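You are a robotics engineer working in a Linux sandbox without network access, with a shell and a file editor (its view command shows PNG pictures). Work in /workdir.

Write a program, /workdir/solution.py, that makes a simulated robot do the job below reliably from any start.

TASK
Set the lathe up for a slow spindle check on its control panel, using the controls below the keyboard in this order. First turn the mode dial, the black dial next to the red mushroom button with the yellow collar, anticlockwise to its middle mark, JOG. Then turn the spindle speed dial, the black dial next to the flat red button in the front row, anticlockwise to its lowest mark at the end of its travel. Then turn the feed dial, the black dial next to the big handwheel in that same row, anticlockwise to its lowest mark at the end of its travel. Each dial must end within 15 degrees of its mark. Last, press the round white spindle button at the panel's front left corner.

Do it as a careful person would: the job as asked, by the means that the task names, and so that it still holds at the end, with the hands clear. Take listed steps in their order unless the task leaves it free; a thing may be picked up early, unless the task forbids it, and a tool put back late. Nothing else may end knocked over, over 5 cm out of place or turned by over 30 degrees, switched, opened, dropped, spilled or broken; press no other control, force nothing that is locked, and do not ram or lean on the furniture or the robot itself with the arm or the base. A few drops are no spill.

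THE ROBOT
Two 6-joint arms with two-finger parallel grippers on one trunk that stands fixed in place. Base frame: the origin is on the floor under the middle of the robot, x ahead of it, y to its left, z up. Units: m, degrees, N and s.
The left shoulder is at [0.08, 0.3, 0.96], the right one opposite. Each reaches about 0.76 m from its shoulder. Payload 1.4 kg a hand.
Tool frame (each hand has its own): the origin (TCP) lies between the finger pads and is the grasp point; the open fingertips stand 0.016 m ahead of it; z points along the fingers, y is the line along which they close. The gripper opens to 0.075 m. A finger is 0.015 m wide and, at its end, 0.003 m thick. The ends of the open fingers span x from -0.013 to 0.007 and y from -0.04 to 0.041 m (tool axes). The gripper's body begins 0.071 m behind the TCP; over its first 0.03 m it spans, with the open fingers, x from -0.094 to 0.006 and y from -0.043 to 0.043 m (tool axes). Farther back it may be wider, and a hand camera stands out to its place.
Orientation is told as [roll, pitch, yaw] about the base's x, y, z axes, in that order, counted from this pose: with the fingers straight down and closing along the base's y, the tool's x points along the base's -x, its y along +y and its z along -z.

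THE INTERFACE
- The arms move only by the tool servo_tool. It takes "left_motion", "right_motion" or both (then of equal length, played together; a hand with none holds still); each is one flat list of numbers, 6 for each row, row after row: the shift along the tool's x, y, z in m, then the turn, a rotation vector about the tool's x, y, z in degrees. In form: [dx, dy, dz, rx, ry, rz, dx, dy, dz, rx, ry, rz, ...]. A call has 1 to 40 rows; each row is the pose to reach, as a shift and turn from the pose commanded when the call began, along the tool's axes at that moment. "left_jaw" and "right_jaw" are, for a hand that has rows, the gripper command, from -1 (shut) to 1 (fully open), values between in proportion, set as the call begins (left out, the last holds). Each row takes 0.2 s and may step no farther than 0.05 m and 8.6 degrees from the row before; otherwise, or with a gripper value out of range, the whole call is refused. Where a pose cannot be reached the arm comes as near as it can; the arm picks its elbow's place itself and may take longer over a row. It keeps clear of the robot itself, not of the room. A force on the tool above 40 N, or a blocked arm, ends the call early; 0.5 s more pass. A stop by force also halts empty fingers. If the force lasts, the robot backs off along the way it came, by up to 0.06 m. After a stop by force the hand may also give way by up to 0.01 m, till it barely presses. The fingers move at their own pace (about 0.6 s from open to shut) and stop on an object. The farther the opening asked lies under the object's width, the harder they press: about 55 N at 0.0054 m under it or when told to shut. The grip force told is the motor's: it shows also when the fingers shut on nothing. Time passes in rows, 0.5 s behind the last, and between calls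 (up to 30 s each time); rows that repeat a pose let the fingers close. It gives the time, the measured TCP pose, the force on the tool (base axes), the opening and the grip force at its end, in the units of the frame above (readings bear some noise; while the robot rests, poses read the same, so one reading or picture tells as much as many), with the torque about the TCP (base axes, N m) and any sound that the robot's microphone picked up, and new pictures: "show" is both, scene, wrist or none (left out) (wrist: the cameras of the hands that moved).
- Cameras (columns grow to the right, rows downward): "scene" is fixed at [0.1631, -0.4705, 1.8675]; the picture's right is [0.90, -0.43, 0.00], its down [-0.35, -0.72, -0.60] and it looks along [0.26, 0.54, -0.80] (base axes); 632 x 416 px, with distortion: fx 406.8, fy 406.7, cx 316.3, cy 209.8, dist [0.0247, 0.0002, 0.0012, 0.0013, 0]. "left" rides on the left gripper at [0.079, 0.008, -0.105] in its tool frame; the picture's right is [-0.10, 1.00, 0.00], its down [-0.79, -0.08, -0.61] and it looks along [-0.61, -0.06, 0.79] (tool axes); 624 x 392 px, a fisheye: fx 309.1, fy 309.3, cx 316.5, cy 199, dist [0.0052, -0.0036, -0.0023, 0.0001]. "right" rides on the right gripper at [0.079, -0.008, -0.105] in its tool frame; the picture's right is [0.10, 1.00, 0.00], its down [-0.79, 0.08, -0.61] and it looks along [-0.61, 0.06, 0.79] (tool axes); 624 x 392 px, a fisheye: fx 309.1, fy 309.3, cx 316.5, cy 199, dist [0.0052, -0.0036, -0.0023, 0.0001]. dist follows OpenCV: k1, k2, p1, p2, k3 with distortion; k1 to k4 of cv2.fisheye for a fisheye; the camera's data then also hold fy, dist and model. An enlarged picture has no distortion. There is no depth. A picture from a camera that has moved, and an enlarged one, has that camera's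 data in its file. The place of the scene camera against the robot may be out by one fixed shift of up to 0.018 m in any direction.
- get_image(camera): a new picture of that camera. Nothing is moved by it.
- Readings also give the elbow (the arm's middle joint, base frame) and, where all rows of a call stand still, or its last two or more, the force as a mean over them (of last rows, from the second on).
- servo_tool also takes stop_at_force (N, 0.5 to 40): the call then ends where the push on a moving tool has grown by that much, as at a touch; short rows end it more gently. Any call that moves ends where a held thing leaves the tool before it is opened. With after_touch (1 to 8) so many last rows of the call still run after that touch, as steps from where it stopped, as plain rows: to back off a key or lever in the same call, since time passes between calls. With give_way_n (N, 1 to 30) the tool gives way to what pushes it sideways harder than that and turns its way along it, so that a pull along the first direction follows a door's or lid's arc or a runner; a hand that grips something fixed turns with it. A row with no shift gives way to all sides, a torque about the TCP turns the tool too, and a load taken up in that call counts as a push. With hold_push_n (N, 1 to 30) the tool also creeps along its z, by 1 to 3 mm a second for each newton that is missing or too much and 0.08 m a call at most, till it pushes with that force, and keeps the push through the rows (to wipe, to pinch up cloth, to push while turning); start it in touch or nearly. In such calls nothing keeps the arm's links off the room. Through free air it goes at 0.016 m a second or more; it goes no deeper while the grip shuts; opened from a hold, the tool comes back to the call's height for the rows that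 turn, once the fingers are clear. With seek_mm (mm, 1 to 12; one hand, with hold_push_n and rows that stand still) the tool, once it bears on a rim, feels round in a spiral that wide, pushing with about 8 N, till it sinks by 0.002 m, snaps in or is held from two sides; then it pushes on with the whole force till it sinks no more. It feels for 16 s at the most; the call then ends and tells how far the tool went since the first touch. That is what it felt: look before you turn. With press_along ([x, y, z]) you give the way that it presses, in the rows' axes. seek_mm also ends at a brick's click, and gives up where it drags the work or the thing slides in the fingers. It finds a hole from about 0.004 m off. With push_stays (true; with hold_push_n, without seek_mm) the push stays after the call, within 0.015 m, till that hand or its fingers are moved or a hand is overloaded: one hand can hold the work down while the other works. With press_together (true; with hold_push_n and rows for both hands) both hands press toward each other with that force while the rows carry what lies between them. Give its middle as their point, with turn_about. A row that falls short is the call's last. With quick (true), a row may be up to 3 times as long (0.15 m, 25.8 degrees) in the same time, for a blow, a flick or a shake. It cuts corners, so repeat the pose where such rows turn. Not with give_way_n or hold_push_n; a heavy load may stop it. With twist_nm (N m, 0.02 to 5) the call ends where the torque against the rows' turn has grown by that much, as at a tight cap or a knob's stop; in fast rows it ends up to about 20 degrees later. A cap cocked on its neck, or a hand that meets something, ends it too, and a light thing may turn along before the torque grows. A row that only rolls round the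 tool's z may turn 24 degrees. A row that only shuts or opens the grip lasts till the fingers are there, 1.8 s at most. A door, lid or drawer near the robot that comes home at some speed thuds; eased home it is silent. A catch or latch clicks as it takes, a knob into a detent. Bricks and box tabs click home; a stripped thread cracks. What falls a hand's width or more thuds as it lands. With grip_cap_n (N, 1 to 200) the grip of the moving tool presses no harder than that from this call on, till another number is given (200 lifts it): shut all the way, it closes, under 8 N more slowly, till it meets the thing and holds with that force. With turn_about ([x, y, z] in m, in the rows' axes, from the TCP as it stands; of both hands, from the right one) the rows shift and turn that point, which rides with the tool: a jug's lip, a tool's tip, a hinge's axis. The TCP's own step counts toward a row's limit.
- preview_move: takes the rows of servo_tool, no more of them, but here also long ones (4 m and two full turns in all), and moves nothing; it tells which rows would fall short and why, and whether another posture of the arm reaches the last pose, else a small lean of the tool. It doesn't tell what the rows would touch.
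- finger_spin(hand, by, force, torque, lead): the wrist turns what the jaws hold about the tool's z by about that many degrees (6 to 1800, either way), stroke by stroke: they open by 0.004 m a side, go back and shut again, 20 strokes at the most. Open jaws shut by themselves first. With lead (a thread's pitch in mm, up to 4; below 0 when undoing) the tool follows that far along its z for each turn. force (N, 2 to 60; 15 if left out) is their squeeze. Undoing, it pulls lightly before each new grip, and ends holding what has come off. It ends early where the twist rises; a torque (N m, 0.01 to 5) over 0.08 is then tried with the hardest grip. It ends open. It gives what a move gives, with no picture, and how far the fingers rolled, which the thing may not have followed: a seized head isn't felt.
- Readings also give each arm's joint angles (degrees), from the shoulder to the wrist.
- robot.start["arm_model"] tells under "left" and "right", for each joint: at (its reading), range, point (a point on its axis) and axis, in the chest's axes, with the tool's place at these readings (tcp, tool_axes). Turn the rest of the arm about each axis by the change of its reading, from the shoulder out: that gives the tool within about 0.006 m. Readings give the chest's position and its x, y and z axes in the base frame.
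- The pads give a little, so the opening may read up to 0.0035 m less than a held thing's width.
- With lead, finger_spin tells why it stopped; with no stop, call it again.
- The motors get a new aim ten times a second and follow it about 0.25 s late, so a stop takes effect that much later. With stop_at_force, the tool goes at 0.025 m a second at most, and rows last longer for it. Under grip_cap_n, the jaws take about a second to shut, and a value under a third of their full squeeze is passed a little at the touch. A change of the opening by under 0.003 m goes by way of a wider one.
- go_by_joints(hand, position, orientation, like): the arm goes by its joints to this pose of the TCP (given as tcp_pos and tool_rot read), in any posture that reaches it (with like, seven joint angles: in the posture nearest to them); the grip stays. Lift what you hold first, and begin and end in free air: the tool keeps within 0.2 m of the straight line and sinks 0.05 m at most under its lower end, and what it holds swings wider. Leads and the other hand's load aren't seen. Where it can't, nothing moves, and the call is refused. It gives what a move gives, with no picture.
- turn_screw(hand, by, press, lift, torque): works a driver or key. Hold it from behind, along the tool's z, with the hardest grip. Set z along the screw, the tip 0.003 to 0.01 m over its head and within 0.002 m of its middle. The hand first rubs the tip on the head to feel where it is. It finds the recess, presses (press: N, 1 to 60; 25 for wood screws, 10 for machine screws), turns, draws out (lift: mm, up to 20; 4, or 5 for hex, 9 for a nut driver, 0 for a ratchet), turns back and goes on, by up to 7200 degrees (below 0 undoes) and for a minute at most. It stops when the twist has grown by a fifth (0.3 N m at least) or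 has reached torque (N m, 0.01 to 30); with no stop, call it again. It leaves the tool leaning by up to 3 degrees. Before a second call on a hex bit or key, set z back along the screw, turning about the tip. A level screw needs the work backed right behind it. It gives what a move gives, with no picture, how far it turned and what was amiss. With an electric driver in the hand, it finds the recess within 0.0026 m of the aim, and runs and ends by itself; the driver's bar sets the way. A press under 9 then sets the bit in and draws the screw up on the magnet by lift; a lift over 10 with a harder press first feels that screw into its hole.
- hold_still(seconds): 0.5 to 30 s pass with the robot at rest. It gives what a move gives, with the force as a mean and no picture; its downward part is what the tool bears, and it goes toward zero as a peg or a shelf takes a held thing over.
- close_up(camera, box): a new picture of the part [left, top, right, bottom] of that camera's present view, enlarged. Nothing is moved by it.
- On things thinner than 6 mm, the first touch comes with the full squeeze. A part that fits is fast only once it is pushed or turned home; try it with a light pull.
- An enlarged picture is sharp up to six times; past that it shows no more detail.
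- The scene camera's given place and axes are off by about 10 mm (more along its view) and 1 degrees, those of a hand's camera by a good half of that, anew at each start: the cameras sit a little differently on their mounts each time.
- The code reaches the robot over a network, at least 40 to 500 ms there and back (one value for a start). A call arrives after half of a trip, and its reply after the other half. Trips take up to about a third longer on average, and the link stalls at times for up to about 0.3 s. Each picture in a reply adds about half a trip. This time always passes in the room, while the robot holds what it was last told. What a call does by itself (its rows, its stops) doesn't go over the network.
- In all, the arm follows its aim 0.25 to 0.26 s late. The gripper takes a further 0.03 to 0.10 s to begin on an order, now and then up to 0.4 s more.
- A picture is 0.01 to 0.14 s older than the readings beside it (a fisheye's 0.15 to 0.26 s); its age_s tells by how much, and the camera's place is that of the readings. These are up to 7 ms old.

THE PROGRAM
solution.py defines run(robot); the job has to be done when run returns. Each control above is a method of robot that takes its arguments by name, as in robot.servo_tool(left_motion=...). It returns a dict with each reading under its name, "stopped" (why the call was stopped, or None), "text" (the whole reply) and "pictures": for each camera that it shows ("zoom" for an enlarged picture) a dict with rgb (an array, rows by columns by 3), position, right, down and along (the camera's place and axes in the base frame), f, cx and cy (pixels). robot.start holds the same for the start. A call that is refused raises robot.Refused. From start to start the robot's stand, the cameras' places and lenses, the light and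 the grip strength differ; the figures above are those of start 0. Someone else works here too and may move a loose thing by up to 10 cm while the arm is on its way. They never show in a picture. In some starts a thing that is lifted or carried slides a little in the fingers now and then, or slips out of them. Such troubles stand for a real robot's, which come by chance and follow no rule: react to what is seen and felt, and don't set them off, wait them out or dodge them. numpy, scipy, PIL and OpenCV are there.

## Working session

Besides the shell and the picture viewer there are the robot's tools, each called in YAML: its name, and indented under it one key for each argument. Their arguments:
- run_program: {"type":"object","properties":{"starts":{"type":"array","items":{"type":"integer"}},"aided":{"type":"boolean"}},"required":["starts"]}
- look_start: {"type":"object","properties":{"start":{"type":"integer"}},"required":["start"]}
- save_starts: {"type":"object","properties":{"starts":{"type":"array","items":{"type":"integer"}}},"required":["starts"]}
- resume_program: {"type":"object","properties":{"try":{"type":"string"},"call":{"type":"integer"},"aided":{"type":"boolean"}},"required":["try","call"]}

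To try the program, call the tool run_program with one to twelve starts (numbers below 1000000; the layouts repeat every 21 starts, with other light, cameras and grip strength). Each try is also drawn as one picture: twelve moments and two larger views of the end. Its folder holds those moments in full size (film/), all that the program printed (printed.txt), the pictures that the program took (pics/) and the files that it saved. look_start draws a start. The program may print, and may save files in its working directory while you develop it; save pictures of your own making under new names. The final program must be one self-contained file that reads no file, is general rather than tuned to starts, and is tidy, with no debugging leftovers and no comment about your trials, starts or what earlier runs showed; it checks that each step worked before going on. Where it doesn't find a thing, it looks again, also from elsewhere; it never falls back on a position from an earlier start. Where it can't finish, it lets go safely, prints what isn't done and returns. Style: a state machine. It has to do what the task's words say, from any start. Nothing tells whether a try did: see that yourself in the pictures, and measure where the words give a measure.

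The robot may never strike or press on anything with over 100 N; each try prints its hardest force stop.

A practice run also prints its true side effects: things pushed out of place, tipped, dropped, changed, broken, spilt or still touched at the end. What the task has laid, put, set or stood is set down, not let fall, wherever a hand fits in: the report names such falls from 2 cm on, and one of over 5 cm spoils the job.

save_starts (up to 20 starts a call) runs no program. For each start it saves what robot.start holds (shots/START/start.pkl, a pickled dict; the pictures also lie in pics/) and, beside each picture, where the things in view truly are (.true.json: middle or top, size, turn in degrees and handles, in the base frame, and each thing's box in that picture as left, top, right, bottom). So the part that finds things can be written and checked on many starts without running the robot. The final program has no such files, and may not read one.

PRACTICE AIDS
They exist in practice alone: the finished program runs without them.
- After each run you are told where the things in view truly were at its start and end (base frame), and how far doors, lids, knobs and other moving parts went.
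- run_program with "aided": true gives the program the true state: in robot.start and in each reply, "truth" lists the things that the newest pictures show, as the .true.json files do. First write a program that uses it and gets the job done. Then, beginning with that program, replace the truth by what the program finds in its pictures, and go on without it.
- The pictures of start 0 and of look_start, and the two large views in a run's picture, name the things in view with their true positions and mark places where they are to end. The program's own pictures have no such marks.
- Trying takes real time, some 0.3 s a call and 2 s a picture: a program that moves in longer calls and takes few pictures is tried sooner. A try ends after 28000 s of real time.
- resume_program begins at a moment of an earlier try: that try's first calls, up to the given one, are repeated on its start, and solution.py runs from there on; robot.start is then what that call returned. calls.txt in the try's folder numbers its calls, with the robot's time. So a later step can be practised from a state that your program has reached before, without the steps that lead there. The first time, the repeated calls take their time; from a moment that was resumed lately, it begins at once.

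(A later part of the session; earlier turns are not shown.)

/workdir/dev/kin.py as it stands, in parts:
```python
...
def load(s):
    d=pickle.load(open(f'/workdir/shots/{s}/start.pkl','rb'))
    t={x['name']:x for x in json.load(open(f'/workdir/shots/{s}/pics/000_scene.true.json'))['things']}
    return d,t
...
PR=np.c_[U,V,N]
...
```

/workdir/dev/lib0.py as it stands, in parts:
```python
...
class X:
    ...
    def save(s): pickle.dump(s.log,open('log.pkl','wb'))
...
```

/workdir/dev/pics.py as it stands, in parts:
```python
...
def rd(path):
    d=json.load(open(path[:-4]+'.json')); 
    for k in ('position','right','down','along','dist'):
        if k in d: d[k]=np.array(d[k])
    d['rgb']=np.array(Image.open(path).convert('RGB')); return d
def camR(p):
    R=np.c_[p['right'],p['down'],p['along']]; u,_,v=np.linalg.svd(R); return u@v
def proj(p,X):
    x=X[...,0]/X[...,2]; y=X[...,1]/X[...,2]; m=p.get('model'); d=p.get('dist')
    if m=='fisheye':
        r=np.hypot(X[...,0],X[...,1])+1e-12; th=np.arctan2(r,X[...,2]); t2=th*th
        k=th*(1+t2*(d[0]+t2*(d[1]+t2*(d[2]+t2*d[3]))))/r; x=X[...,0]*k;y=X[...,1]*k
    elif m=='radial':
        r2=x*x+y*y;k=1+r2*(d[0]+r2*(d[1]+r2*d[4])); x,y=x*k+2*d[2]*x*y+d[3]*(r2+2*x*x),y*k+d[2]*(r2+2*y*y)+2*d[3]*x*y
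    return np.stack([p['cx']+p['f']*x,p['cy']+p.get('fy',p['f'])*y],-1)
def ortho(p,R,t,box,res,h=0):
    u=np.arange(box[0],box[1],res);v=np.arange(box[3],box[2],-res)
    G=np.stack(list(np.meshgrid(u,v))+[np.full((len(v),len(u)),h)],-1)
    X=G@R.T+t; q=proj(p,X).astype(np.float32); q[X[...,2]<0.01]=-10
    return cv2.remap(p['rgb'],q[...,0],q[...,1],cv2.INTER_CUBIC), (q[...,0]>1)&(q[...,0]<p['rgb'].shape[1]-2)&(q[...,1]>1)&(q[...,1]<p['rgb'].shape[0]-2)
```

View /workdir/dev/a.png

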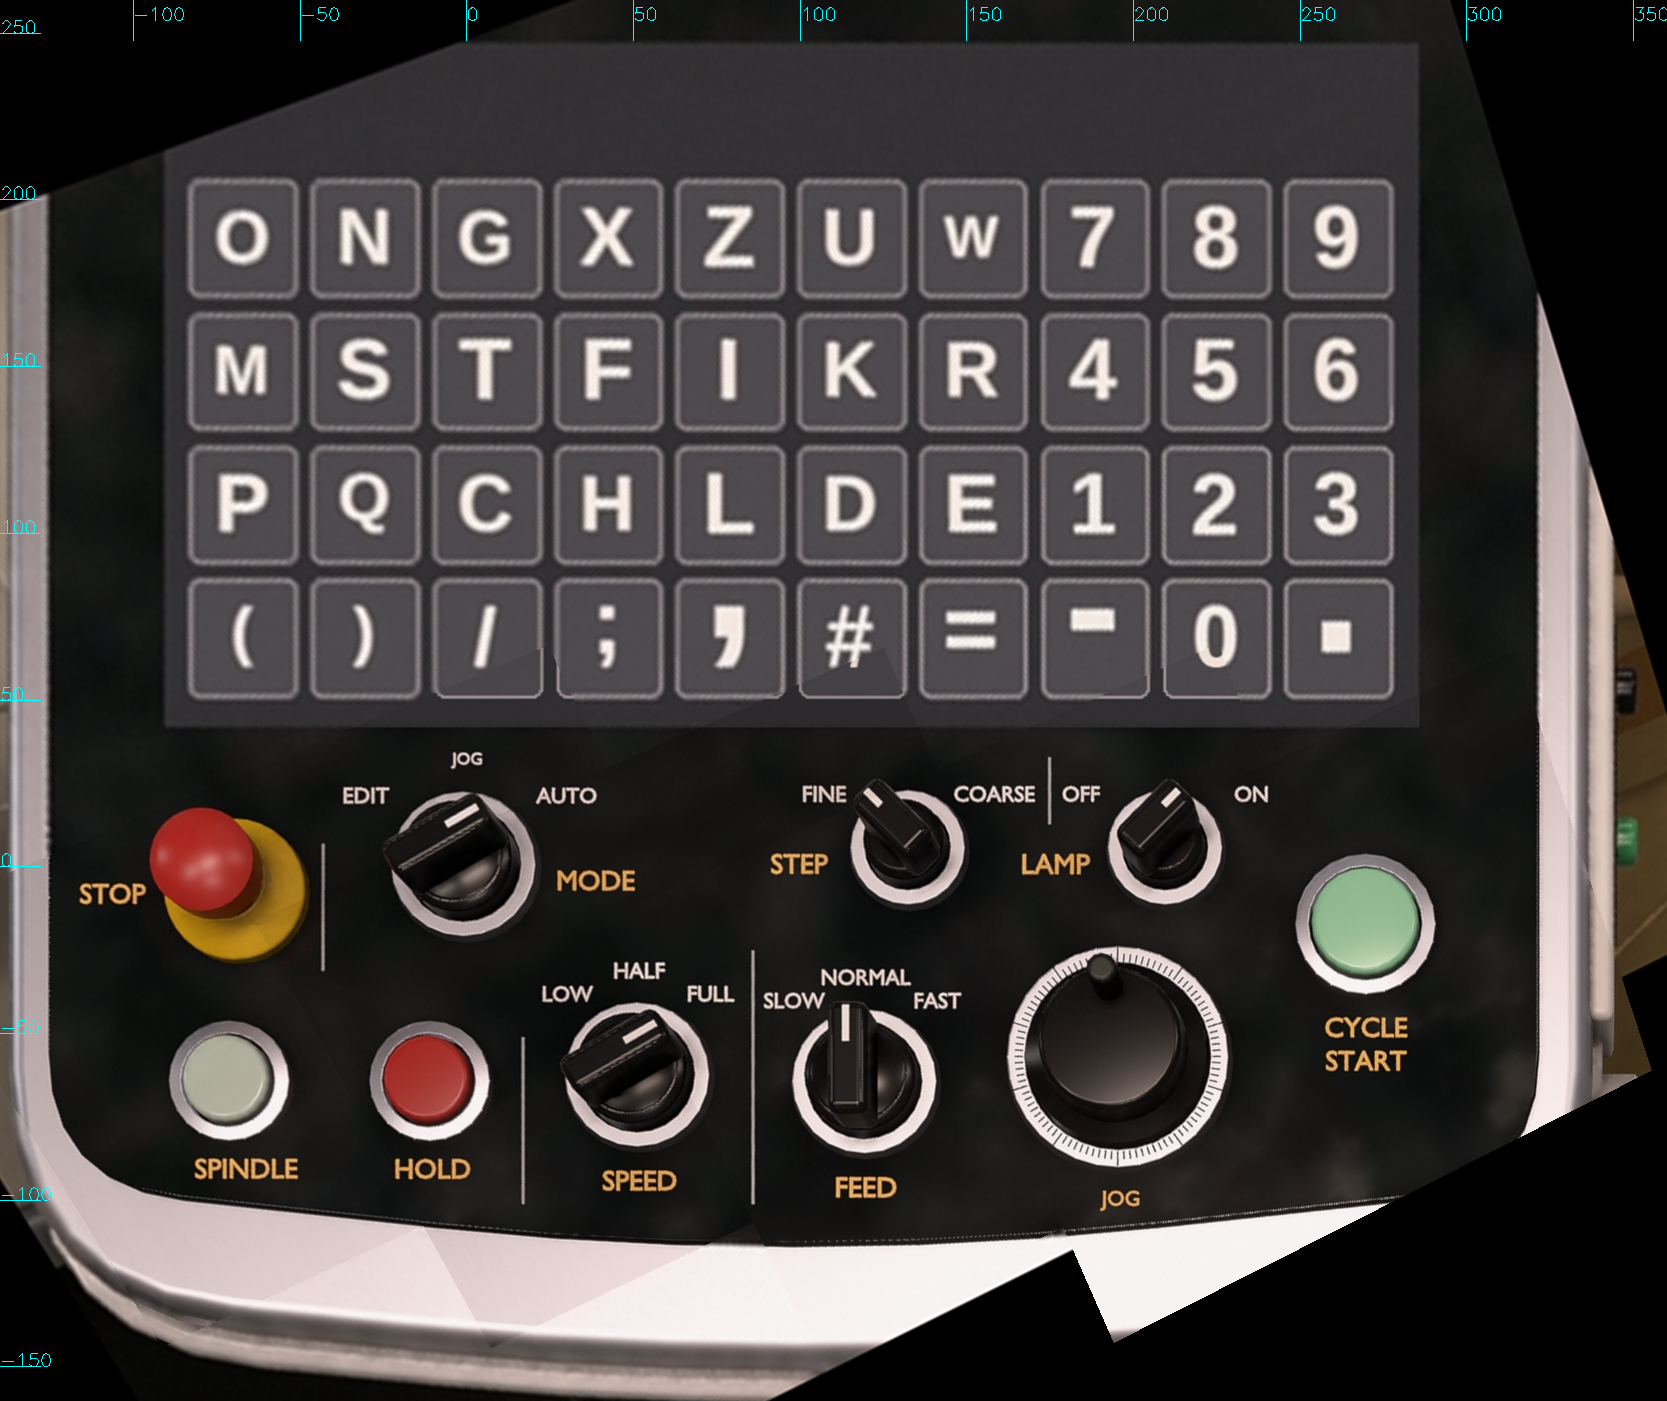

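```bash
cd /workdir/dev; cat > ba.py <<'E'
from pics import *
from kin import *
from scipy.ndimage import map_coordinates, gaussian_filter
np.set_printoptions(suppress=True,linewidth=200)
A=[rd(f'/workdir/runs/005_start14/pics/00{i}_zoom.png') for i in (5,1,2,3,4)]+[rd(f'/workdir/runs/004_start14/pics/00{i}_zoom.png') for i in (2,3,4)]
B=[rd(f'/workdir/runs/004_start22/pics/00{i}_zoom.png') for i in (1,2,3,4)]
Cc=[rd('/workdir/runs/005_start14/pics/025_zoom.png')]
Dd=[rd('/workdir/runs/005_start14/pics/028_zoom.png'),rd('/workdir/runs/005_start14/pics/027_left.png')]
z=np.load('pose14.npz'); poses=[(z['R'],z['t'])]
def pnp(p,obj,img,o):
    C=camR(p); R=C.T@PR; t=C.T@(np.array(o)-p['position']); obj=np.array(obj)/1000
    f=lambda x:(proj(p,obj@(Rot.from_rotvec(x[:3]).as_matrix()@R).T+t+x[3:])-np.array(img)).ravel()
    s=least_squares(f,np.zeros(6)); print(np.degrees(s.x[:3]).round(1),s.x[3:].round(3),s.fun.round(1))
    return Rot.from_rotvec(s.x[:3]).as_matrix()@R,t+s.x[3:]
K=lambda c,r:[-67.1+36.53*c,68.6+39.95*r,0]
poses.append(pnp(B[0],[[-70,-65,6],[-10,-65,6],[270,-18,6],K(0,0),K(9,0),K(0,2),K(9,2),K(3,1)],[[386,353],[365,292],[239,65],[204,365],[147,68],[72,373],[41,59],[117,250]],[0.6345,-0.004,1.137]))
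poses.append(pnp(Cc[0],[[270,-18,6],K(2,0),K(2,1),K(3,1),K(5,0),K(6,0),K(3,2),K(8,0)],[[77,211],[454,31],[536,53],[456,94],[293,141],[263,164],[535,101],[217,193]],[0.6345,0.066,1.137]))
poses.append(pnp(Dd[0],[K(0,0),K(2,0),K(5,0),K(2,1),K(3,1),K(5,1),K(4,2),[0,0,2]],[[1138-632,165],[995-632,189],[756-632,241],[1124-632,247],[1031-632,261],[866-632,287],[1045-632,311],[793-632,48]],[0.6345,0.066,1.137]))
views=[A,B,Cc,Dd]
par=dict(ku=-67.1,kv=68.6,pu=36.53,pv=39.95,kw=32.1,kh=34.9,hk=0.,s1=-43.1,s2=17,s3=86,s4=174.8)
rings=dict(mode=(0,0,21.5),speed=(52,-63,21.5),feed=(120,-65,21.5),step=(133,5,17.5),lamp=(210,5,17.5),wheel=(196,-57,33),white=(-70,-65,18),hold=(-10,-65,18),green=(270,-18,21))
for n,(u,v,r) in rings.items(): par.update({n+'u':u,n+'v':v,n+'r':r,n+'h':2.5})
names=list(par); x0=np.array([par[n] for n in names],float)
def model(x):
    q=dict(zip(names,x)); P=[];T=[];k=[]
    for c in range(10):
        for r in range(4):
            cu,cv=q['ku']+c*q['pu'],q['kv']+r*q['pv']
            for s in(-1,1):
                for o in(-9,0,9):
                    P+=[[cu+s*q['kw']/2,cv+o,q['hk']],[cu+o,cv+s*q['kh']/2,q['hk']]];T+=[[0,1,0],[1,0,0]];k+=[0,0]
    for n,a,b in(('s1',-30,5),('s2',-99,-54),('s3',-99,-28),('s4',14,31)):
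        for v in np.arange(a,b,2): P.append([q[n],v,0]);T.append([0,1,0]);k.append(0)
    for n in rings:
        for a in np.radians(np.arange(0,360,6)):
            P.append([q[n+'u']+q[n+'r']*np.cos(a),q[n+'v']+q[n+'r']*np.sin(a),q[n+'h']]);T.append([-np.sin(a),np.cos(a),0]);k.append(1)
    return np.array(P)/1000,np.array(T,float),np.array(k)
x=x0.copy()
for it,rad in enumerate([3,3,2,2,1.5]):
    P,T,k=model(x); obs=[]
    for vi,V_ in enumerate(views):
        R,t=poses[vi]
        for p in V_:
            if p.get('model')=='fisheye': continue
            g=gaussian_filter(p['rgb'].astype(float).mean(2),0.8); rr=rad*(1.6 if p['f']>2500 or vi>=2 else 1)
            a=proj(p,P@R.T+t); d=proj(p,(P+T*1e-4)@R.T+t)-a; d/=np.linalg.norm(d,axis=1)[:,None]; n=np.c_[-d[:,1],d[:,0]]
            out=np.cross(T,[0,0,1.]); sg=np.sign(((proj(p,(P+out*1e-4)@R.T+t)-a)*n).sum(1)); n*=sg[:,None]
            cam=-R.T@t; vd=cam-P; vd[:,2]=0; facing=(out*vd).sum(1)/np.linalg.norm(vd,axis=1)
            s=np.arange(-rr-1,rr+1.01,0.1); pts=a[:,None]+s[None,:,None]*n[:,None]
            pr=map_coordinates(g,[pts[...,1],pts[...,0]],order=3)
            sc=np.where(k[:,None]==0,pr[:,10:-10]-(pr[:,:-20]+pr[:,20:])/2,(pr[:,5:-15]-pr[:,15:-5])/3)
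            j=sc.argmax(1); ok=(sc.max(1)>2)&(j>0)&(j<sc.shape[1]-1)&(a.min(1)>8)&(a[:,0]<g.shape[1]-8)&(a[:,1]<g.shape[0]-8)&((P@R.T+t)[:,2]>0.02)
            ok&=(k==0)|(facing<0.3)|(vi==0)
            obs.append((vi,p,np.where(ok)[0],(a+s[10:-10][j][:,None]*n)[ok],n[ok]))
    def f(y):
        P,_,_=model(y[:len(x)]); res=[]
        for vi,p,i,m,n in obs:
            w=y[len(x)+6*vi:][:6]; R,t=poses[vi]
            res.append(((proj(p,P[i]@(R@Rot.from_rotvec(w[:3]/1000).as_matrix()).T+t+w[3:]/1000)-m)*n).sum(1))
        q=dict(zip(names,y))
        res.append([100*q['modeu'],100*q['modev'],100*(q['greenu']-q['whiteu']-340),100*(q['holdv']-q['whitev'])*0.001])
        res.append((y[:len(x)]-x0)*0.05)
        return np.concatenate(res)
    s=least_squares(f,np.r_[x,np.zeros(6*len(views))],loss='cauchy',f_scale=0.4,max_nfev=25)
    x=s.x[:len(x)]
    for vi in range(len(views)):
        w=s.x[len(x)+6*vi:][:6]; R,t=poses[vi]; poses[vi]=(R@Rot.from_rotvec(w[:3]/1000).as_matrix(),t+w[3:]/1000)
    print(it,np.median(np.abs(s.fun)),[len(o[2]) for o in obs])
print({n:round(float(v),2) for n,v in zip(names,x)})
pickle.dump((views,poses,dict(zip(names,x))),open('ba.pkl','wb'))
for vi,V_ in enumerate(views):
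    p=V_[0];R,t=poses[vi];C=camR(p)
    print('panel pos',(p['position']+C@t).round(4),'roterr',np.degrees(Rot.from_matrix(C@R@PR.T).as_rotvec()).round(2),'cam in panel',(-R.T@t).round(4))
E
time python3 ba.py
```

```text
[-0.2  0.4 -1.3] [-0.002  0.001 -0.006] [ 1.   0.5  1.   0.   1.  -0.5 -4.5  0.8 -5.2 -0.3  1.  -0.3  2.1  1.1  3.4 -1.4]
[ 5.9 -2.5  0.2] [-0.008 -0.02  -0.006] [-1.7  1.8 -3.1  0.7  3.2 -1.4  5.5 -0.9 -0.8  0.8 -0.1 -2.  -5.9  2.4  3.4 -1.5]
[-5.1  4.6 11.1] [-0.004  0.004  0.078] [ 35.6 -14.5 -10.3  -0.5  29.6 -12.4 -32.5   5.9 -18.    2.2  16.9  -6.8  -9.4  11.6 -13.1  14.5]
0 0.18818356075671616 [1094, 257, 335, 306, 159, 177, 220, 174, 660, 92, 136, 99, 442, 246]
1 0.18005839002176316 [1094, 257, 338, 304, 159, 177, 220, 169, 725, 103, 135, 105, 439, 264]
2 0.18592839879758777 [1092, 257, 337, 304, 159, 176, 220, 169, 720, 100, 132, 97, 434, 217]
3 0.19344131360271188 [1092, 257, 337, 304, 159, 176, 220, 169, 720, 100, 132, 98, 438, 230]
4 0.19235043310882355 [1089, 256, 337, 302, 159, 176, 219, 169, 716, 100, 132, 97, 436, 183]
{'ku': -66.39, 'kv': 68.35, 'pu': 36.48, 'pv': 40.0, 'kw': 31.47, 'kh': 34.42, 'hk': 0.2, 's1': -42.93, 's2': 17.0, 's3': 86.01, 's4': 175.09, 'modeu': -0.0, 'modev': 0.0, 'moder': 21.45, 'modeh': 2.43, 'speedu': 52.01, 'speedv': -63.06, 'speedr': 21.4, 'speedh': 2.62, 'feedu': 120.05, 'feedv': -65.09, 'feedr': 21.37, 'feedh': 2.72, 'stepu': 133.09, 'stepv': 4.9, 'stepr': 16.95, 'steph': 2.73, 'lampu': 210.1, 'lampv': 4.89, 'lampr': 16.94, 'lamph': 2.81, 'wheelu': 196.07, 'wheelv': -58.11, 'wheelr': 32.85, 'wheelh': 3.79, 'whiteu': -69.92, 'whitev': -64.99, 'whiter': 17.83, 'whiteh': 2.86, 'holdu': -9.98, 'holdv': -64.99, 'holdr': 17.82, 'holdh': 2.78, 'greenu': 270.08, 'greenv': -17.95, 'greenr': 20.82, 'greenh': 2.79}
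panel pos [0.641  0.0746 1.1422] roterr [-0.49 -0.23 -0.51] cam in panel [ 0.3361 -0.3727  0.9296]
panel pos [ 0.6366 -0.0023  1.1375] roterr [0.07 0.54 0.53] cam in panel [-0.5753  0.2957  0.632 ]
panel pos [0.6431 0.0656 1.1111] roterr [ 4.61  2.52 -0.6 ] cam in panel [-0.1224 -0.0598  0.0854]
panel pos [0.6975 0.0167 1.1586] roterr [ 4.38 -9.88  4.82] cam in panel [-0.3283 -0.1462  0.1445]
real	0m20.828s
user	0m30.680s
sys	0m0.160s
```

```bash
cd /workdir/dev; cat > o2.py <<'E'
from pics import *
import pickle
from scipy import ndimage as ni
views,poses,par=pickle.load(open('ba.pkl','rb'))
R,t=poses[0]
box=(-.14,.36,-.16,.26);res=0.0002
W=None
for p in views[0][:5]:
    im,m=ortho(p,R,t,box,res)
    if W is None: W=im
    W[m]=im[m]
Image.fromarray(W).save('ortho.png')
g=W.max(2)>120
U=lambda x:-140+0.2*x; V=lambda y:260-0.2*y
lab=dict(STOP=(-106,-8),EDIT=(-30,21),JOG=(0,32),AUTO=(30,21),MODE=(39,-4),SPINDLE=(-66,-91),HOLD=(-10,-91),SPEED=(52,-94),FEED=(120,-96),LOW=(30,-38),HALF=(52,-31),FULL=(73,-38),SLOW=(98,-40),NORMAL=(120,-33),FAST=(141,-40),FINE=(107,22),COARSE=(158,22),STEP=(100,1),OFF=(184,22),ON=(235,22),LAMP=(177,1),CYCLE=(270,-48),START=(270,-58),JOG2=(196,-100))
L,n=ni.label(g); sl=ni.find_objects(L)
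bx=np.array([[U(s[1].start),U(s[1].stop),V(s[0].stop),V(s[0].start)] for s in sl])
for k,(u,v) in lab.items():
    c=(bx[:,0]+bx[:,1])/2; cv=(bx[:,2]+bx[:,3])/2; hh=bx[:,3]-bx[:,2]
    m=(abs(c-u)<len(k)*2.5+1)&(abs(cv-v)<2.5)&(hh>2.5)&(hh<8)
    b=bx[m]; print(k,m.sum(),'c',round((b[:,0].min()+b[:,1].max())/2,1),round((np.median(b[:,2])+np.median(b[:,3]))/2,1),'w',round(b[:,1].max()-b[:,0].min(),1),'h',round(np.median(b[:,3]-b[:,2]),1))
g=W.min(2)>170
for r in range(4):
    o=[]
    for c in range(10):
        u=-66.4+36.48*c;v=68.35+40*r
        x=int((u+140)/.2);y=int((260-v)/.2); s=g[y-65:y+65,x-60:x+60]; ys,xs=np.nonzero(s)
        o.append('(%.1f %.1f %.1fx%.1f)'%((xs.min()+xs.max()-120)*.1,-(ys.min()+ys.max()-130)*.1,np.ptp(xs)*.2,np.ptp(ys)*.2))
    print(' '.join(o))
gg=W.mean(2)
for u in [-122,-118,-112,-105,-95,-85,-60,-30,0,40,98,150,200,250]:
    x=int((u+140)/.2); y0=int((260+(45 if u<-100 else 98))/.2) if u<-90 else int((260+(97 if u<-40 else 105))/.2); col=gg[y0:,x]>90; a=np.argmax(col); b=a+np.argmax(~col[a:]); print(u,round(V(y0+a),1),round(V(y0+b),1),end=' | ')
print()
for v in [-50,0,100,150]:
    y=int((260-v)/.2); row=gg[y]; print(v,U(np.where(row[:100]>90)[0]).max(),U(2250+np.where(row[2250:]>90)[0]).min())
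for u in(-43,17,86,175):
    col=gg[:,int((u+140)/.2)]>90; y=np.where(col)[0]; v=V(y); v=v[(v<40)&(v>-105)]; print(u,v.min(),v.max())
y=int((260-150)/.2); d=np.gradient(ni.gaussian_filter(gg,2),axis=1)[y]; print(U(230+d[230:265].argmax()),U(2110+d[2110:2150].argmin()))
d=np.gradient(ni.gaussian_filter(gg,2),axis=0)[:,1500]; print(V(40+d[40:100].argmax()),V(1075+d[1075:1100].argmin()))
out=[]
for vi in (0,1):
    R,t=poses[vi]
    row=[]
    for (u,v,h) in [(0,0,11),(0,0,26),(120,-65,26),(-68,-8,4),(-68,-8,26),(-70,-65,7)]:
        W=None
        for p in views[vi]:
            im,m=ortho(p,R,t,((u-30)/1e3,(u+30)/1e3,(v-30)/1e3,(v+30)/1e3),0.0002,h/1e3)
            if W is None: W=im
            W[m]=im[m]
        W=(255*(W/255.)**.6).astype(np.uint8)
        for r in (5,15): cv2.circle(W,(150,150),r*5,(0,255,255))
        cv2.line(W,(150,0),(150,300),(0,255,0));cv2.line(W,(0,150),(300,150),(0,255,0))
        row.append(W[:300,:300])
    out.append(np.hstack(row))
Image.fromarray(np.vstack(out)).save('a.png')
E
python3 o2.py; cat ../runs/005_start14/pics/011_zoom.json
```

```text
STOP 3 c -105.9 -8.1 w 19.8 h 6.2
EDIT 4 c -29.7 21.3 w 13.8 h 5.0
JOG 2 c 0.3 32.1 w 9.4 h 4.3
AUTO 3 c 30.1 21.3 w 18.2 h 5.0
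MODE 4 c 39.1 -4.1 w 23.4 h 6.2
SPINDLE 7 c -65.9 -90.6 w 31.0 h 6.0
HOLD 4 c -10.0 -90.7 w 22.4 h 6.2
SPEED 5 c 52.1 -94.1 w 22.2 h 6.2
FEED 4 c 120.1 -96.2 w 18.2 h 6.4
LOW 3 c 30.5 -38.2 w 15.0 h 4.8
HALF 2 c 52.1 -31.1 w 15.4 h 5.0
FULL 2 c 73.6 -38.1 w 14.0 h 5.0
SLOW 4 c 98.6 -40.1 w 18.4 h 5.0
NORMAL 3 c 120.1 -33.1 w 27.0 h 5.0
FAST 2 c 141.6 -40.1 w 14.0 h 5.0
FINE 4 c 107.7 21.9 w 13.0 h 5.0
COARSE 4 c 158.7 21.9 w 24.2 h 5.0
STEP 3 c 100.1 0.9 w 17.0 h 6.2
OFF 3 c 184.7 21.9 w 11.4 h 5.0
ON 2 c 235.8 21.9 w 10.0 h 5.0
LAMP 2 c 177.2 0.9 w 20.4 h 6.2
CYCLE 4 c 270.3 -48.1 w 24.6 h 6.2
START 4 c 270.2 -58.1 w 24.4 h 6.2
JOG2 3 c 196.2 -99.4 w 12.0 h 4.8
(-0.4 0.7 4.8x17.8) (-0.8 0.8 4.8x18.0) (-0.7 0.7 5.8x18.2) (-0.6 0.8 4.0x18.0) (-0.3 0.8 8.2x18.0) (-0.8 0.8 13.6x18.0) (-0.9 2.8 14.2x10.8) (-0.7 5.9 12.6x6.2) (-0.3 1.0 11.8x18.4) (-0.6 0.8 8.4x9.2)
(-0.1 0.7 13.8x16.6) (-0.4 0.7 13.6x17.4) (-0.5 0.7 14.6x16.6) (-0.5 0.7 13.4x15.8) (0.0 0.7 13.2x17.4) (-0.3 0.7 13.8x15.8) (-0.3 0.8 13.8x16.8) (-0.2 0.8 12.0x17.6) (-0.8 0.5 12.4x17.8) (-0.7 0.7 12.2x18.2)
(-0.6 0.7 14.0x13.8) (-0.4 0.9 14.0x17.4) (-0.5 0.9 15.0x17.4) (-0.1 1.0 13.0x17.6) (-0.5 1.0 3.8x17.6) (-0.2 1.0 14.0x16.0) (-0.3 1.0 13.8x16.0) (-0.5 1.0 13.8x17.6) (-0.5 0.8 12.2x18.0) (-0.6 0.9 12.0x18.2)
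(-0.3 0.4 14.6x15.6) (-0.3 0.6 13.4x16.0) (-0.7 0.5 14.2x15.4) (-0.5 0.6 14.6x16.8) (-0.3 0.6 14.2x17.6) (-0.6 0.5 13.6x16.2) (-0.7 0.7 15.4x11.8) (-0.6 0.6 12.0x17.6) (-0.3 0.7 12.2x18.2) (-0.6 0.7 12.0x18.2)
-122 -74.4 -108.0 | -118 -82.4 -112.6 | -112 -89.2 -117.8 | -105 -94.2 -122.8 | -95 -98.2 -127.4 | -85 -100.2 -130.4 | -60 -102.8 -134.8 | -30 -106.0 -138.0 | 0 -109.2 -141.4 | 40 -112.2 -144.0 | 98 -114.0 -146.4 | 150 -112.6 -130.8 | 200 -107.2 -107.8 | 250 -105.0 -114.6 | 
-50 -125.2 322.20000000000005
0 -125.2 322.20000000000005
100 -125.4 321.8
150 -125.4 322.0
-43 -104.80000000000001 7.0
17 -101.0 12.799999999999983
86 -101.20000000000005 -25.0
175 -82.60000000000002 33.0
-90.4 286.20000000000005
247.2 42.0
{"position": [0.3977, 0.1427, 1.233], "right": [0.2477, 0.9369, 0.2466], "down": [-0.3274, -0.1587, 0.9315], "along": [0.9118, -0.3115, 0.2674], "f": 340.5, "cx": 322.0, "cy": 319.7, "age_s": 0.227}
```

View /workdir/dev/a.png

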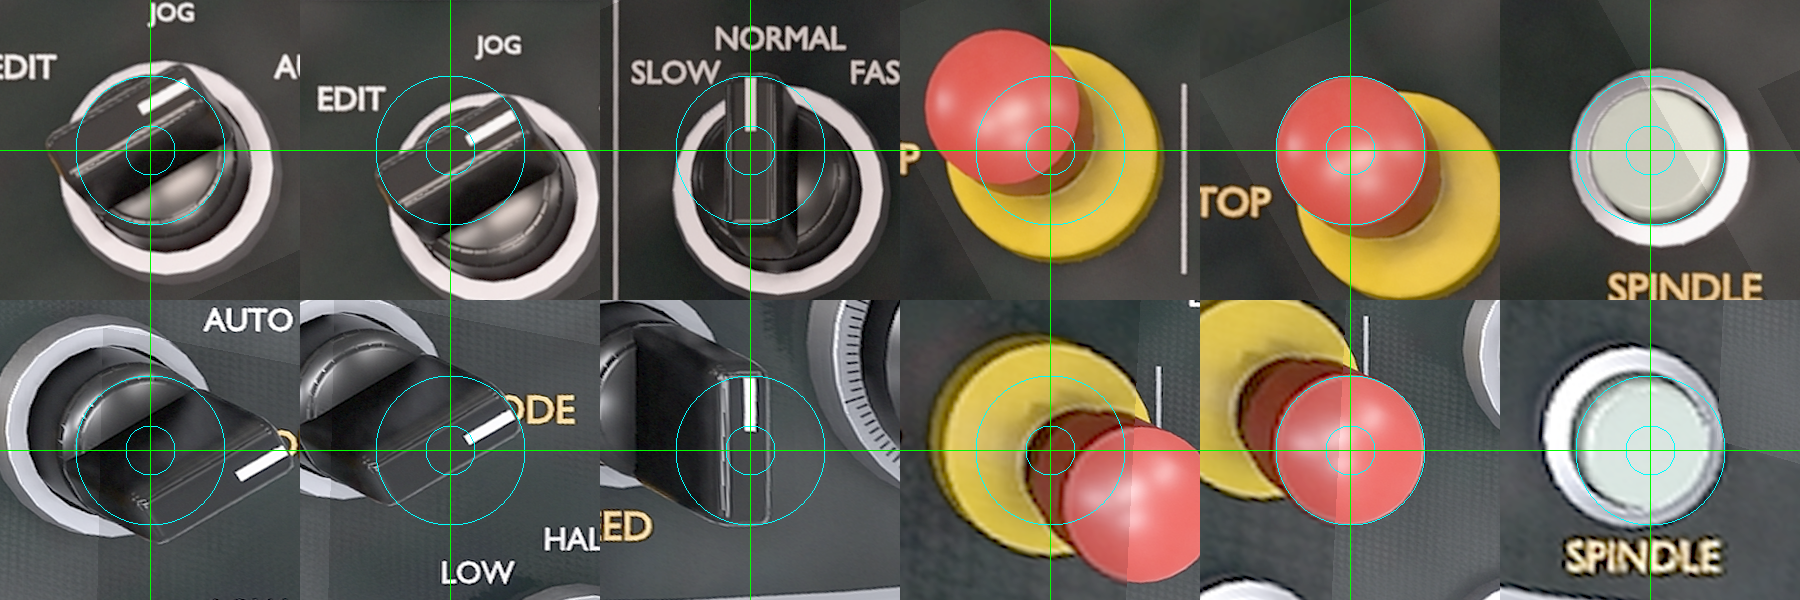

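```bash
cd /workdir/dev; cat > p1_head.py <<'E'
"""Set a lathe up for a slow spindle check: three dials, then the spindle button.

The control panel is found by matching a drawing of it to the camera pictures.
The panel frame has its origin at the foot of the mode dial, x to the operator's
right, y up the slope and z out of the face. Lengths are in metres, except in the
drawing (millimetres). Angles are in degrees; a dial's angle is counted clockwise
from its middle mark.
"""
import itertools

import cv2
import numpy as np
from scipy.optimize import least_squares
from scipy.spatial.transform import Rotation

MM = 0.001
X, Y, Z = np.eye(3)


# ---------------------------------------------------------------- poses

def pose(position=(0, 0, 0), axes=None):
    result = np.eye(4)
    result[:3, 3] = position
    if axes is not None:
        result[:3, :3] = Rotation.from_matrix(axes).as_matrix()
    return result


def turn(vector):
    """The pose that turns by a rotation vector."""
    result = np.eye(4)
    result[:3, :3] = Rotation.from_rotvec(vector, degrees=True).as_matrix()
    return result


def turn_of(transform):
    """The rotation vector of a pose."""
    return Rotation.from_matrix(transform[:3, :3]).as_rotvec(degrees=True)


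def inverse(transform):
    return np.linalg.inv(transform)


def apply(transform, points):
    return np.asarray(points) @ transform[:3, :3].T + transform[:3, 3]


def between(first, last, share):
    """The pose a share of the way from one pose to another."""
    result = first @ turn(share * turn_of(inverse(first) @ last))
    result[:3, 3] = first[:3, 3] + share * (last[:3, 3] - first[:3, 3])
    return result


def gap(first, last):
    """Distance and angle between two poses."""
    step = inverse(first) @ last
    return np.linalg.norm(step[:3, 3]), np.linalg.norm(turn_of(step))


E
cat > p2_vision.py <<'E'
# ---------------------------------------------------------------- the panel's drawing

PANEL_SLOPE = 25.0
PANEL_MIDDLE = np.array([98, 40, 0]) * MM
DIALS = {"mode": (0, 0), "speed": (52, -63), "feed": (120, -65)}
SMALL_DIALS = ((133, 5), (210, 5))
HANDWHEEL = (196, -58)
MUSHROOM = (-68, -8)
SPINDLE_BUTTON = (-70, -65)
BUTTON_TOP, SKIRT_TOP, BLADE_TOP = 6.5, 10.5, 26.0
BLADE_LENGTH, BLADE_WIDTH = 31.0, 10.0
POINTER = (4.0, 14.5)

BLACK, FACE, SILVER, STEEL = (12, 12, 12), (34, 34, 34), (190, 185, 190), (110, 108, 112)
WHITE, ORANGE, RED, YELLOW = (225, 220, 218), (215, 155, 70), (185, 40, 38), (185, 140, 20)
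BUTTONS = ((SPINDLE_BUTTON, 18, (170, 178, 160)), ((-10, -65), 18, RED), ((270, -18), 21, (135, 195, 145)))
FACE_EDGE = ((-125, 260), (-125, -62), (-122, -74), (-118, -82), (-112, -89), (-105, -94), (-95, -98),
             (-85, -100), (-30, -106), (0, -109), (40, -112), (98, -114))
KEY_ROWS = ("()/;,#=-0.", "PQCHLDE123", "MSTFIKR456", "ONGXZUW789")
KEY_BARS = {"=": ((0, 6, 14, 3), (0, -2, 14, 3)), "-": ((0, 5, 12.6, 6.2),), ".": ((0, 0, 8.4, 9.2),),
            ",": ((0, 4.5, 8.2, 9), (0.5, -4.5, 5.5, 9))}
RULES = ((-43, -31, 7), (17, -101, -51), (86, -101, -25), (175, 13, 33))
MARKS = (("EDIT", -29.7, 21.3, 13.8), ("JOG", 0.3, 31.8, 9.4), ("AUTO", 30.1, 21.3, 18.2),
         ("LOW", 30.5, -38.2, 15), ("HALF", 52.1, -31.1, 15.4), ("FULL", 73.6, -38.1, 14),
         ("SLOW", 98.6, -40.1, 18.4), ("NORMAL", 120.1, -33.1, 27), ("FAST", 141.6, -40.1, 14),
         ("FINE", 107.7, 21.9, 13), ("COARSE", 158.7, 21.9, 24.2), ("OFF", 184.7, 21.9, 11.4),
         ("ON", 235.8, 21.9, 10))
TITLES = (("STOP", -105.9, -8.1, 19.8), ("MODE", 39.1, -4.1, 23.4), ("SPINDLE", -65.9, -90.6, 31),
          ("HOLD", -10, -90.7, 22.4), ("SPEED", 52.1, -94.1, 22.2), ("FEED", 120.1, -96.2, 18.2),
          ("STEP", 100.1, 0.9, 17), ("LAMP", 177.2, 0.9, 20.4), ("CYCLE", 270.3, -48.1, 24.6),
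          ("START", 270.2, -58.1, 24.4), ("JOG", 196.2, -99.4, 12))
SHEET = (-135, 331, -128, 255)
SHEET_STEP = 0.25


def circle(centre, radius):
    angles = np.linspace(0, 2 * np.pi, 32, endpoint=False)
    return np.add(centre, radius * np.c_[np.cos(angles), np.sin(angles)])


def oblong(centre, width, length, angle=0.0):
    corners = np.array([(-1, -1), (1, -1), (1, 1), (-1, 1)]) * (width / 2, length / 2)
    return np.add(centre, corners @ turn(angle * Z)[:2, :2])


def heading(angle):
    """The direction in the panel's face in which a dial at this angle points."""
    return np.array([np.sin(np.radians(angle)), np.cos(np.radians(angle)), 0.0])


def fill(image, points, colour):
    cv2.fillPoly(image, [np.round(points * 16).astype(np.int32)], colour, cv2.LINE_8, 4)


def draw_sheet():
    """The flat print of the panel's face; the fourth channel marks what is drawn."""
    left, right, bottom, top = SHEET
    sheet = np.zeros((int((top - bottom) / SHEET_STEP), int((right - left) / SHEET_STEP), 4), np.uint8)

    def pixels(points):
        return (np.asarray(points, float) - (left, top)) * (1, -1) / SHEET_STEP

    def write(text, centre, width, height, stroke, colour, stretch):
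        ink = np.zeros((200, 120 * len(text)), np.uint8)
        cv2.putText(ink, text, (20, 140), cv2.FONT_HERSHEY_SIMPLEX, 4, 255, stroke)
        x, y, w, h = cv2.boundingRect(ink)
        width = width if stretch else min(width, height * w / h)
        size = round(width / SHEET_STEP), round(height / SHEET_STEP)
        ink = cv2.resize(ink[y:y + h, x:x + w], size, interpolation=cv2.INTER_AREA)
        x, y = np.round(pixels(centre) - np.subtract(size, 1) / 2).astype(int)
        sheet[y:y + size[1], x:x + size[0], :3][ink > 127] = colour

    edge = np.array(FACE_EDGE + tuple((196 - x, y) for x, y in FACE_EDGE[::-1]), float)
    cv2.polylines(sheet, [pixels(edge).astype(np.int32)], False, SILVER + (255,), int(18 / SHEET_STEP))
    fill(sheet, pixels(edge), FACE + (255,))
    fill(sheet, pixels(oblong((97.9, 144.6), 376.6, 205.2)), (58, 56, 62, 255))
    for row, signs in enumerate(KEY_ROWS):
        for column, sign in enumerate(signs):
            centre = np.array([-66.4 + 36.48 * column, 68.4 + 40 * row])
            for radius, colour in ((3.4, (175, 168, 172, 255)), (2.6, (82, 78, 86, 255))):
                rim = np.vstack([circle(corner, radius) for corner in oblong(centre, 25.5, 28.4)])
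                fill(sheet, cv2.convexHull(pixels(rim).astype(np.float32))[:, 0], colour)
            centre += (-0.45, 0.7)
            for x, y, width, height in KEY_BARS.get(sign, ()):
                fill(sheet, pixels(oblong(centre + (x, y), width, height)), WHITE + (255,))
            if sign not in KEY_BARS:
                write(sign, centre, 5 if sign in "()/;" else 14, 17.2, 17, WHITE, False)
    for x, low, high in RULES:
        fill(sheet, pixels(oblong((x, (low + high) / 2), 0.7, high - low)), SILVER + (255,))
    for words, height, colour in ((MARKS, 5.0, WHITE), (TITLES, 6.2, ORANGE)):
        for text, x, y, width in words:
            write(text, (x, y), width, height, 14, colour, True)
    return cv2.GaussianBlur(sheet, (0, 0), 0.8)


def controls(angles):
    """Each control as a stack of prisms: outline, bottom, top, side colour, top colour."""
    def knob(centre, radius):
        return [(circle(centre, radius), 0, 2.7, STEEL, SILVER),
                (circle(centre, radius - 4.3), 2.7, 2.7, BLACK, BLACK),
                (circle(centre, radius - 5), 2.7, SKIRT_TOP, BLACK, BLACK)]

    stacks = [knob(centre, 17) + [(circle(centre, 8), SKIRT_TOP, 25, BLACK, BLACK)] for centre in SMALL_DIALS]
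    for name, centre in DIALS.items():
        stacks.append(knob(centre, 21.5))
        if name in angles:
            blade = oblong(centre, BLADE_WIDTH, BLADE_LENGTH, angles[name])
            stacks[-1].append((blade, SKIRT_TOP, BLADE_TOP, BLACK, BLACK))
    for centre, radius, colour in BUTTONS:
        stacks.append([(circle(centre, radius), 0, 2.8, STEEL, SILVER),
                       (circle(centre, radius - 4.5), 2.8, BUTTON_TOP, tuple(0.6 * c for c in colour), colour)])
    stacks.append([(circle(HANDWHEEL, 33), 0, 3.8, STEEL, SILVER),
                   (circle(HANDWHEEL, 27), 3.8, 5, BLACK, BLACK),
                   (circle(HANDWHEEL, 21), 5, 20, BLACK, BLACK)])
    stacks.append([(circle(MUSHROOM, 21.5), 0, 4, (110, 80, 10), YELLOW),
                   (circle(MUSHROOM, 10), 4, 19, (70, 14, 12), RED),
                   (circle(MUSHROOM, 15), 19, 26, (110, 22, 20), RED),
                   (circle(MUSHROOM, 10), 26, 30, RED, RED)])
    return stacks


class Drawing:
    """Draws the panel as a camera would see it."""

    def __init__(self):
        self.sheet = draw_sheet()
        self.sheet_to_face = np.array([[SHEET_STEP * MM, 0, SHEET[0] * MM],
                                       [0, -SHEET_STEP * MM, SHEET[3] * MM], [0, 0, 1]])

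    def render(self, lens, panel, size, angles, fine=3):
        """The picture, and where it is known, for the panel's pose in the camera's frame."""
        lens = np.array([[fine, 0, (fine - 1) / 2], [0, fine, (fine - 1) / 2], [0, 0, 1]]) @ lens
        warp = lens @ panel[:3, [0, 1, 3]] @ self.sheet_to_face
        image = cv2.warpPerspective(self.sheet, warp, (size[0] * fine, size[1] * fine))
        a, b, c = np.linalg.inv(warp)[2]
        image[a * np.arange(image.shape[1])[None] + b * np.arange(image.shape[0])[:, None] + c <= 0] = 0
        eye = inverse(panel)[:3, 3] / MM
        for stack in sorted(controls(angles), key=lambda s: -np.linalg.norm(s[0][0].mean(0) - eye[:2])):
            for outline, bottom, top, side_colour, top_colour in stack:
                points = apply(panel, MM * np.vstack([np.c_[outline, np.full(len(outline), height)]
                                                      for height in (top, bottom)]))
                if points[:, 2].min() < 0.02:
                    continue
                spots = project(lens, points).astype(np.float32)
                fill(image, cv2.convexHull(spots)[:, 0], side_colour + (255,))
                if eye[2] > top:
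                    fill(image, spots[:len(outline)], top_colour + (255,))
        image = cv2.resize(image, size, interpolation=cv2.INTER_AREA)
        return image[..., :3].astype(np.float32), image[..., 3] > 250


# ---------------------------------------------------------------- seeing

def project(lens, points):
    spots = points @ lens.T
    return spots[..., :2] / spots[..., 2:]


def contrast(image, small, large):
    """Band-passed colours, evened out so that glare and shade count alike."""
    band = cv2.GaussianBlur(image, (0, 0), small) - cv2.GaussianBlur(image, (0, 0), large)
    power = cv2.GaussianBlur((band ** 2).mean(2), (0, 0), 2 * large)
    return band / np.sqrt(power + 9)[..., None]


class View:
    """A picture without distortion, and its camera as the robot tells it."""

    def __init__(self, picture):
        self.rgb = np.asarray(picture["rgb"], np.float32)
        self.size = self.rgb.shape[1::-1]
        self.lens = np.array([[picture["f"], 0, picture["cx"]], [0, picture["f"], picture["cy"]], [0, 0, 1]])
        self.camera = pose(picture["position"], np.c_[picture["right"], picture["down"], picture["along"]])

    def flatten(self, panel, bounds, step, height=0.0):
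        """A plane over the panel's face seen square on, and where it is in the picture (mm)."""
        left, right, bottom, top = bounds
        xs, ys = np.meshgrid(np.arange(left, right, step), np.arange(top, bottom, -step))
        points = apply(panel, MM * np.dstack([xs, ys, np.full(xs.shape, height)]))
        ahead = points[..., 2] > 0.02
        spots = project(self.lens, np.where(ahead[..., None], points, Z)).astype(np.float32)
        seen = ahead & (spots > 0).all(2) & (spots < np.subtract(self.size, 1)).all(2)
        return cv2.remap(self.rgb, spots, None, cv2.INTER_LINEAR, borderMode=cv2.BORDER_REPLICATE), seen


class Fit:
    """The panel's pose in a camera's frame, and how well the picture bears it out."""

    def __init__(self, panel, count=0, share=0.0, spread=None):
        self.panel, self.count, self.share, self.spread = panel, count, share, spread

    @property
    def good(self):
        return self.count >= 25 and self.share >= 0.35


class Finder:
    """Finds the panel in a picture."""

    COARSE = 3.0
    PATCH = 16

    def __init__(self):
        self.drawing = Drawing()
        left, right, bottom, top = SHEET
        focus = 1000 / self.COARSE
        lens = np.array([[10 * focus, 0, -left / self.COARSE], [0, 10 * focus, top / self.COARSE], [0, 0, 1]])
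        size = int((right - left) / self.COARSE), int((top - bottom) / self.COARSE)
        image, known = self.drawing.render(lens, pose(10 * Z) @ turn(180 * X), size, {}, fine=6)
        known = cv2.erode(known.astype(np.uint8), np.ones((3, 3)), borderValue=0)
        self.pattern = contrast(image, 1.2, 4) * known[..., None]

    def search(self, view, guesses, margin, keep):
        """Slide each guessed pose in its own plane, by up to margin (mm); give the best ones."""
        bounds = np.add(SHEET, (-margin, margin, -margin, margin))
        found = []
        for guess in guesses:
            flat, seen = view.flatten(guess, bounds, self.COARSE)
            scores = cv2.matchTemplate(contrast(flat, 1.2, 4) * seen[..., None], self.pattern, cv2.TM_CCORR)
            _, score, _, (column, row) = cv2.minMaxLoc(scores)
            shift = (column * self.COARSE - margin) * X + (margin - row * self.COARSE) * Y
            found.append((score, guess @ pose(shift * MM)))
        return [panel for _, panel in sorted(found, key=lambda item: -item[0])[:keep]]

    def match(self, view, panel, angles, reach):
        """Look for patches of the drawing within reach (pixels) of where the pose puts them."""
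        image, known = self.drawing.render(view.lens, panel, view.size, angles)
        blur = max(1.0, reach / 7)
        image, picture = cv2.GaussianBlur(image, (0, 0), blur), cv2.GaussianBlur(view.rgb, (0, 0), 0.8 * blur)
        half = self.PATCH
        room = cv2.erode(known.astype(np.uint8), np.ones((half + 1, half + 1)))
        edge = half + reach + 1
        room[:edge], room[-edge:], room[:, :edge], room[:, -edge:] = 0, 0, 0, 0
        grey = image.mean(2)
        corners = cv2.goodFeaturesToTrack(grey, 300, 0.01, 13, mask=room, blockSize=11)
        corners = np.zeros((0, 2), int) if corners is None else corners[:, 0].astype(int)
        slopes = np.dstack(np.gradient(grey)[::-1])
        pairs = []
        for x, y in corners:
            patch = np.s_[y - half:y + half + 1, x - half:x + half + 1]
            window = picture[y - half - reach:y + half + reach + 1, x - half - reach:x + half + reach + 1]
            scores = cv2.matchTemplate(window, image[patch], cv2.TM_CCORR if False else cv2.TM_CCOEFF_NORMED)
            _, score, _, (i, j) = cv2.minMaxLoc(scores)
            if score < 0.55 or not (0 < i < 2 * reach and 0 < j < 2 * reach):
                continue
            near = scores[j - 1:j + 2, i - 1:i + 2]
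            slope = np.array([near[1, 2] - near[1, 0], near[2, 1] - near[0, 1]]) / 2
            skew = (near[2, 2] + near[0, 0] - near[0, 2] - near[2, 0]) / 4
            bend = np.array([[near[1, 0] + near[1, 2] - 2 * score, skew], [skew, near[0, 1] + near[2, 1] - 2 * score]])
            nudge = np.clip(-np.linalg.solve(bend - 1e-4 * np.eye(2), slope), -1, 1)
            texture = slopes[patch].reshape(-1, 2)
            texture = texture.T @ texture
            weight = np.linalg.cholesky(texture / np.trace(texture) + 1e-3 * np.eye(2)).T * np.sqrt(2) * score
            pairs.append(((x, y), (x + i - reach + nudge[0], y + j - reach + nudge[1]), weight))
        return pairs, len(corners)

    def refine(self, view, panel, angles, reaches=(14, 7, 4, 4)):
        fit = Fit(panel)
        for reach in reaches:
            pairs, tried = self.match(view, panel, angles, reach)
            if len(pairs) < 12:
                return Fit(panel)
            drawn, seen, weights = (np.array(part, float) for part in zip(*pairs))
            camera = inverse(panel)
            rays = np.c_[drawn, np.ones(len(drawn))] @ np.linalg.inv(view.lens).T @ camera[:3, :3].T
            depths = -camera[2, 3] / np.minimum(rays[:, 2], -1e-3)
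            points = apply(panel, camera[:3, 3] + rays * np.minimum(depths, 3.0)[:, None])
            pivot = pose(np.median(points, axis=0))

            def change(values):
                return pivot @ pose(values[:3] * MM) @ turn(values[3:]) @ inverse(pivot)

            def errors(values):
                misses = project(view.lens, apply(change(values), points)) - seen
                return np.einsum("nij,nj->ni", weights, misses).ravel()

            values = np.zeros(6)
            for scale in (reach / 3, max(0.5, reach / 10)):
                values = least_squares(errors, values, loss="cauchy", f_scale=scale, max_nfev=30).x
            panel = change(values) @ panel
            misses = np.linalg.norm(errors(values).reshape(-1, 2), axis=1)
            count = int((misses < 1.2).sum())
            fit = Fit(panel, count, count / tried, np.median(misses))
        return fit

    def find(self, view, guesses, margin, angles):
        fits = []
        for panel in self.search(view, guesses, margin, keep=4):
            fits.append(self.refine(view, panel, angles))
            if fits[-1].good and fits[-1].share > 0.6:
                break
        return max(fits, key=lambda fit: fit.count)


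E
cat > t1.py <<'E'
exec(open('p1_head.py').read()+open('p2_vision.py').read())
import pics,kin,time,pickle
from PIL import Image
np.set_printoptions(suppress=True,linewidth=200,precision=2)
F=Finder()
def undist(p,f=340,cy=319.7):
    if 'dist' not in p: return p
    xs,ys=np.meshgrid(np.arange(624),np.arange(624)); q=pics.proj(p,np.dstack([(xs-322)/f,(ys-cy)/f,np.ones(xs.shape)])).astype(np.float32)
    d={k:v for k,v in p.items() if k not in('dist','model','fy')}; d.update(rgb=cv2.remap(p['rgb'],q,None,cv2.INTER_CUBIC),f=f,cx=322,cy=cy); return d
ang=dict(mode=60,speed=60,feed=0)
if __name__=='__main__':
  true=pose([0.6345,0.066,1.137],kin.PR)
  out=[]
  for n in ['007_left','010_left','011_zoom','015_left','019_left','024_left','025_zoom','027_left','028_zoom']:
    v=View(undist(pics.rd(f'/workdir/runs/005_start14/pics/{n}.png')))
    g=inverse(v.camera)@true; t=time.time()
    gs=[g@pose(PANEL_MIDDLE+h*MM*Z)@turn([a,b,c])@pose(-PANEL_MIDDLE) for h in(-30,-15,0,15,30) for a in(-4,0,4) for b in(-4,0,4) for c in (-4,0,4)]
    fit=F.find(v,gs,60,ang)
    camt=true@inverse(fit.panel)
    tcp_c=inverse(pose([0.079,0.008,-0.105],np.c_[[-0.10,1,0],[-0.79,-0.08,-0.61],[-0.61,-0.06,0.79]]))
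    print(n,fit.count,round(fit.share,2),fit.spread,'cam err',(camt[:3,3]-v.camera[:3,3])/MM,'tcp err',((camt@tcp_c)[:3,3]-(v.camera@tcp_c)[:3,3])/MM,'rot',turn_of(camt@inverse(v.camera)),round(time.time()-t,1))
    im,k=F.drawing.render(v.lens,fit.panel,v.size,ang)
    if n in('011_zoom','025_zoom','027_left','028_zoom'): out.append(np.hstack([v.rgb[:330],im[:330],(v.rgb[:330]+im[:330])/2]))
  Image.fromarray(np.vstack(out).astype(np.uint8)).save('a.png')
E
python3 t1.py
```

```text
007_left 76 0.92 0.20012991389031967 cam err [-11.     4.64   6.72] tcp err [-11.49   9.5   15.68] rot [-3.73 -3.25  1.56] 1.3
010_left 92 0.81 0.19091655057334989 cam err [-10.57  -0.52  -1.36] tcp err [-10.26   3.43   1.6 ] rot [-3.61 -0.26  0.72] 1.3
011_zoom 109 0.94 0.1821978517427721 cam err [-9.54 -1.09  7.83] tcp err [-10.64   3.59  16.06] rot [-4.87 -2.36  0.69] 1.4
015_left 99 0.82 0.2711156733364808 cam err [-11.55   1.09  -4.92] tcp err [-12.72   5.56   0.89] rot [-4.27 -1.34  0.17] 1.4
019_left 82 0.85 0.263001912474321 cam err [-10.31  -2.19  16.16] tcp err [-15.93   4.7   22.65] rot [-5.82 -4.76  0.02] 1.3
024_left 45 0.38 0.5023326822393973 cam err [ -3.3  -31.31  17.64] tcp err [ -4.44 -27.25  30.85] rot [-5.05 -3.27  0.57] 2.5
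025_zoom 120 0.92 0.2868020511364694 cam err [-11.91   3.84  13.18] tcp err [-12.43   7.56  24.57] rot [-4.61 -2.47  0.6 ] 1.4
027_left 51 0.78 0.31630741205307833 cam err [-13.59   3.36 -22.49] tcp err [-10.6    6.66 -25.61] rot [-2.75  3.62  1.19] 1.2
028_zoom 124 0.78 0.46253890374610057 cam err [-12.81   3.96 -22.37] tcp err [ -9.98   6.93 -25.64] rot [-2.65  3.65  1.02] 1.4
```

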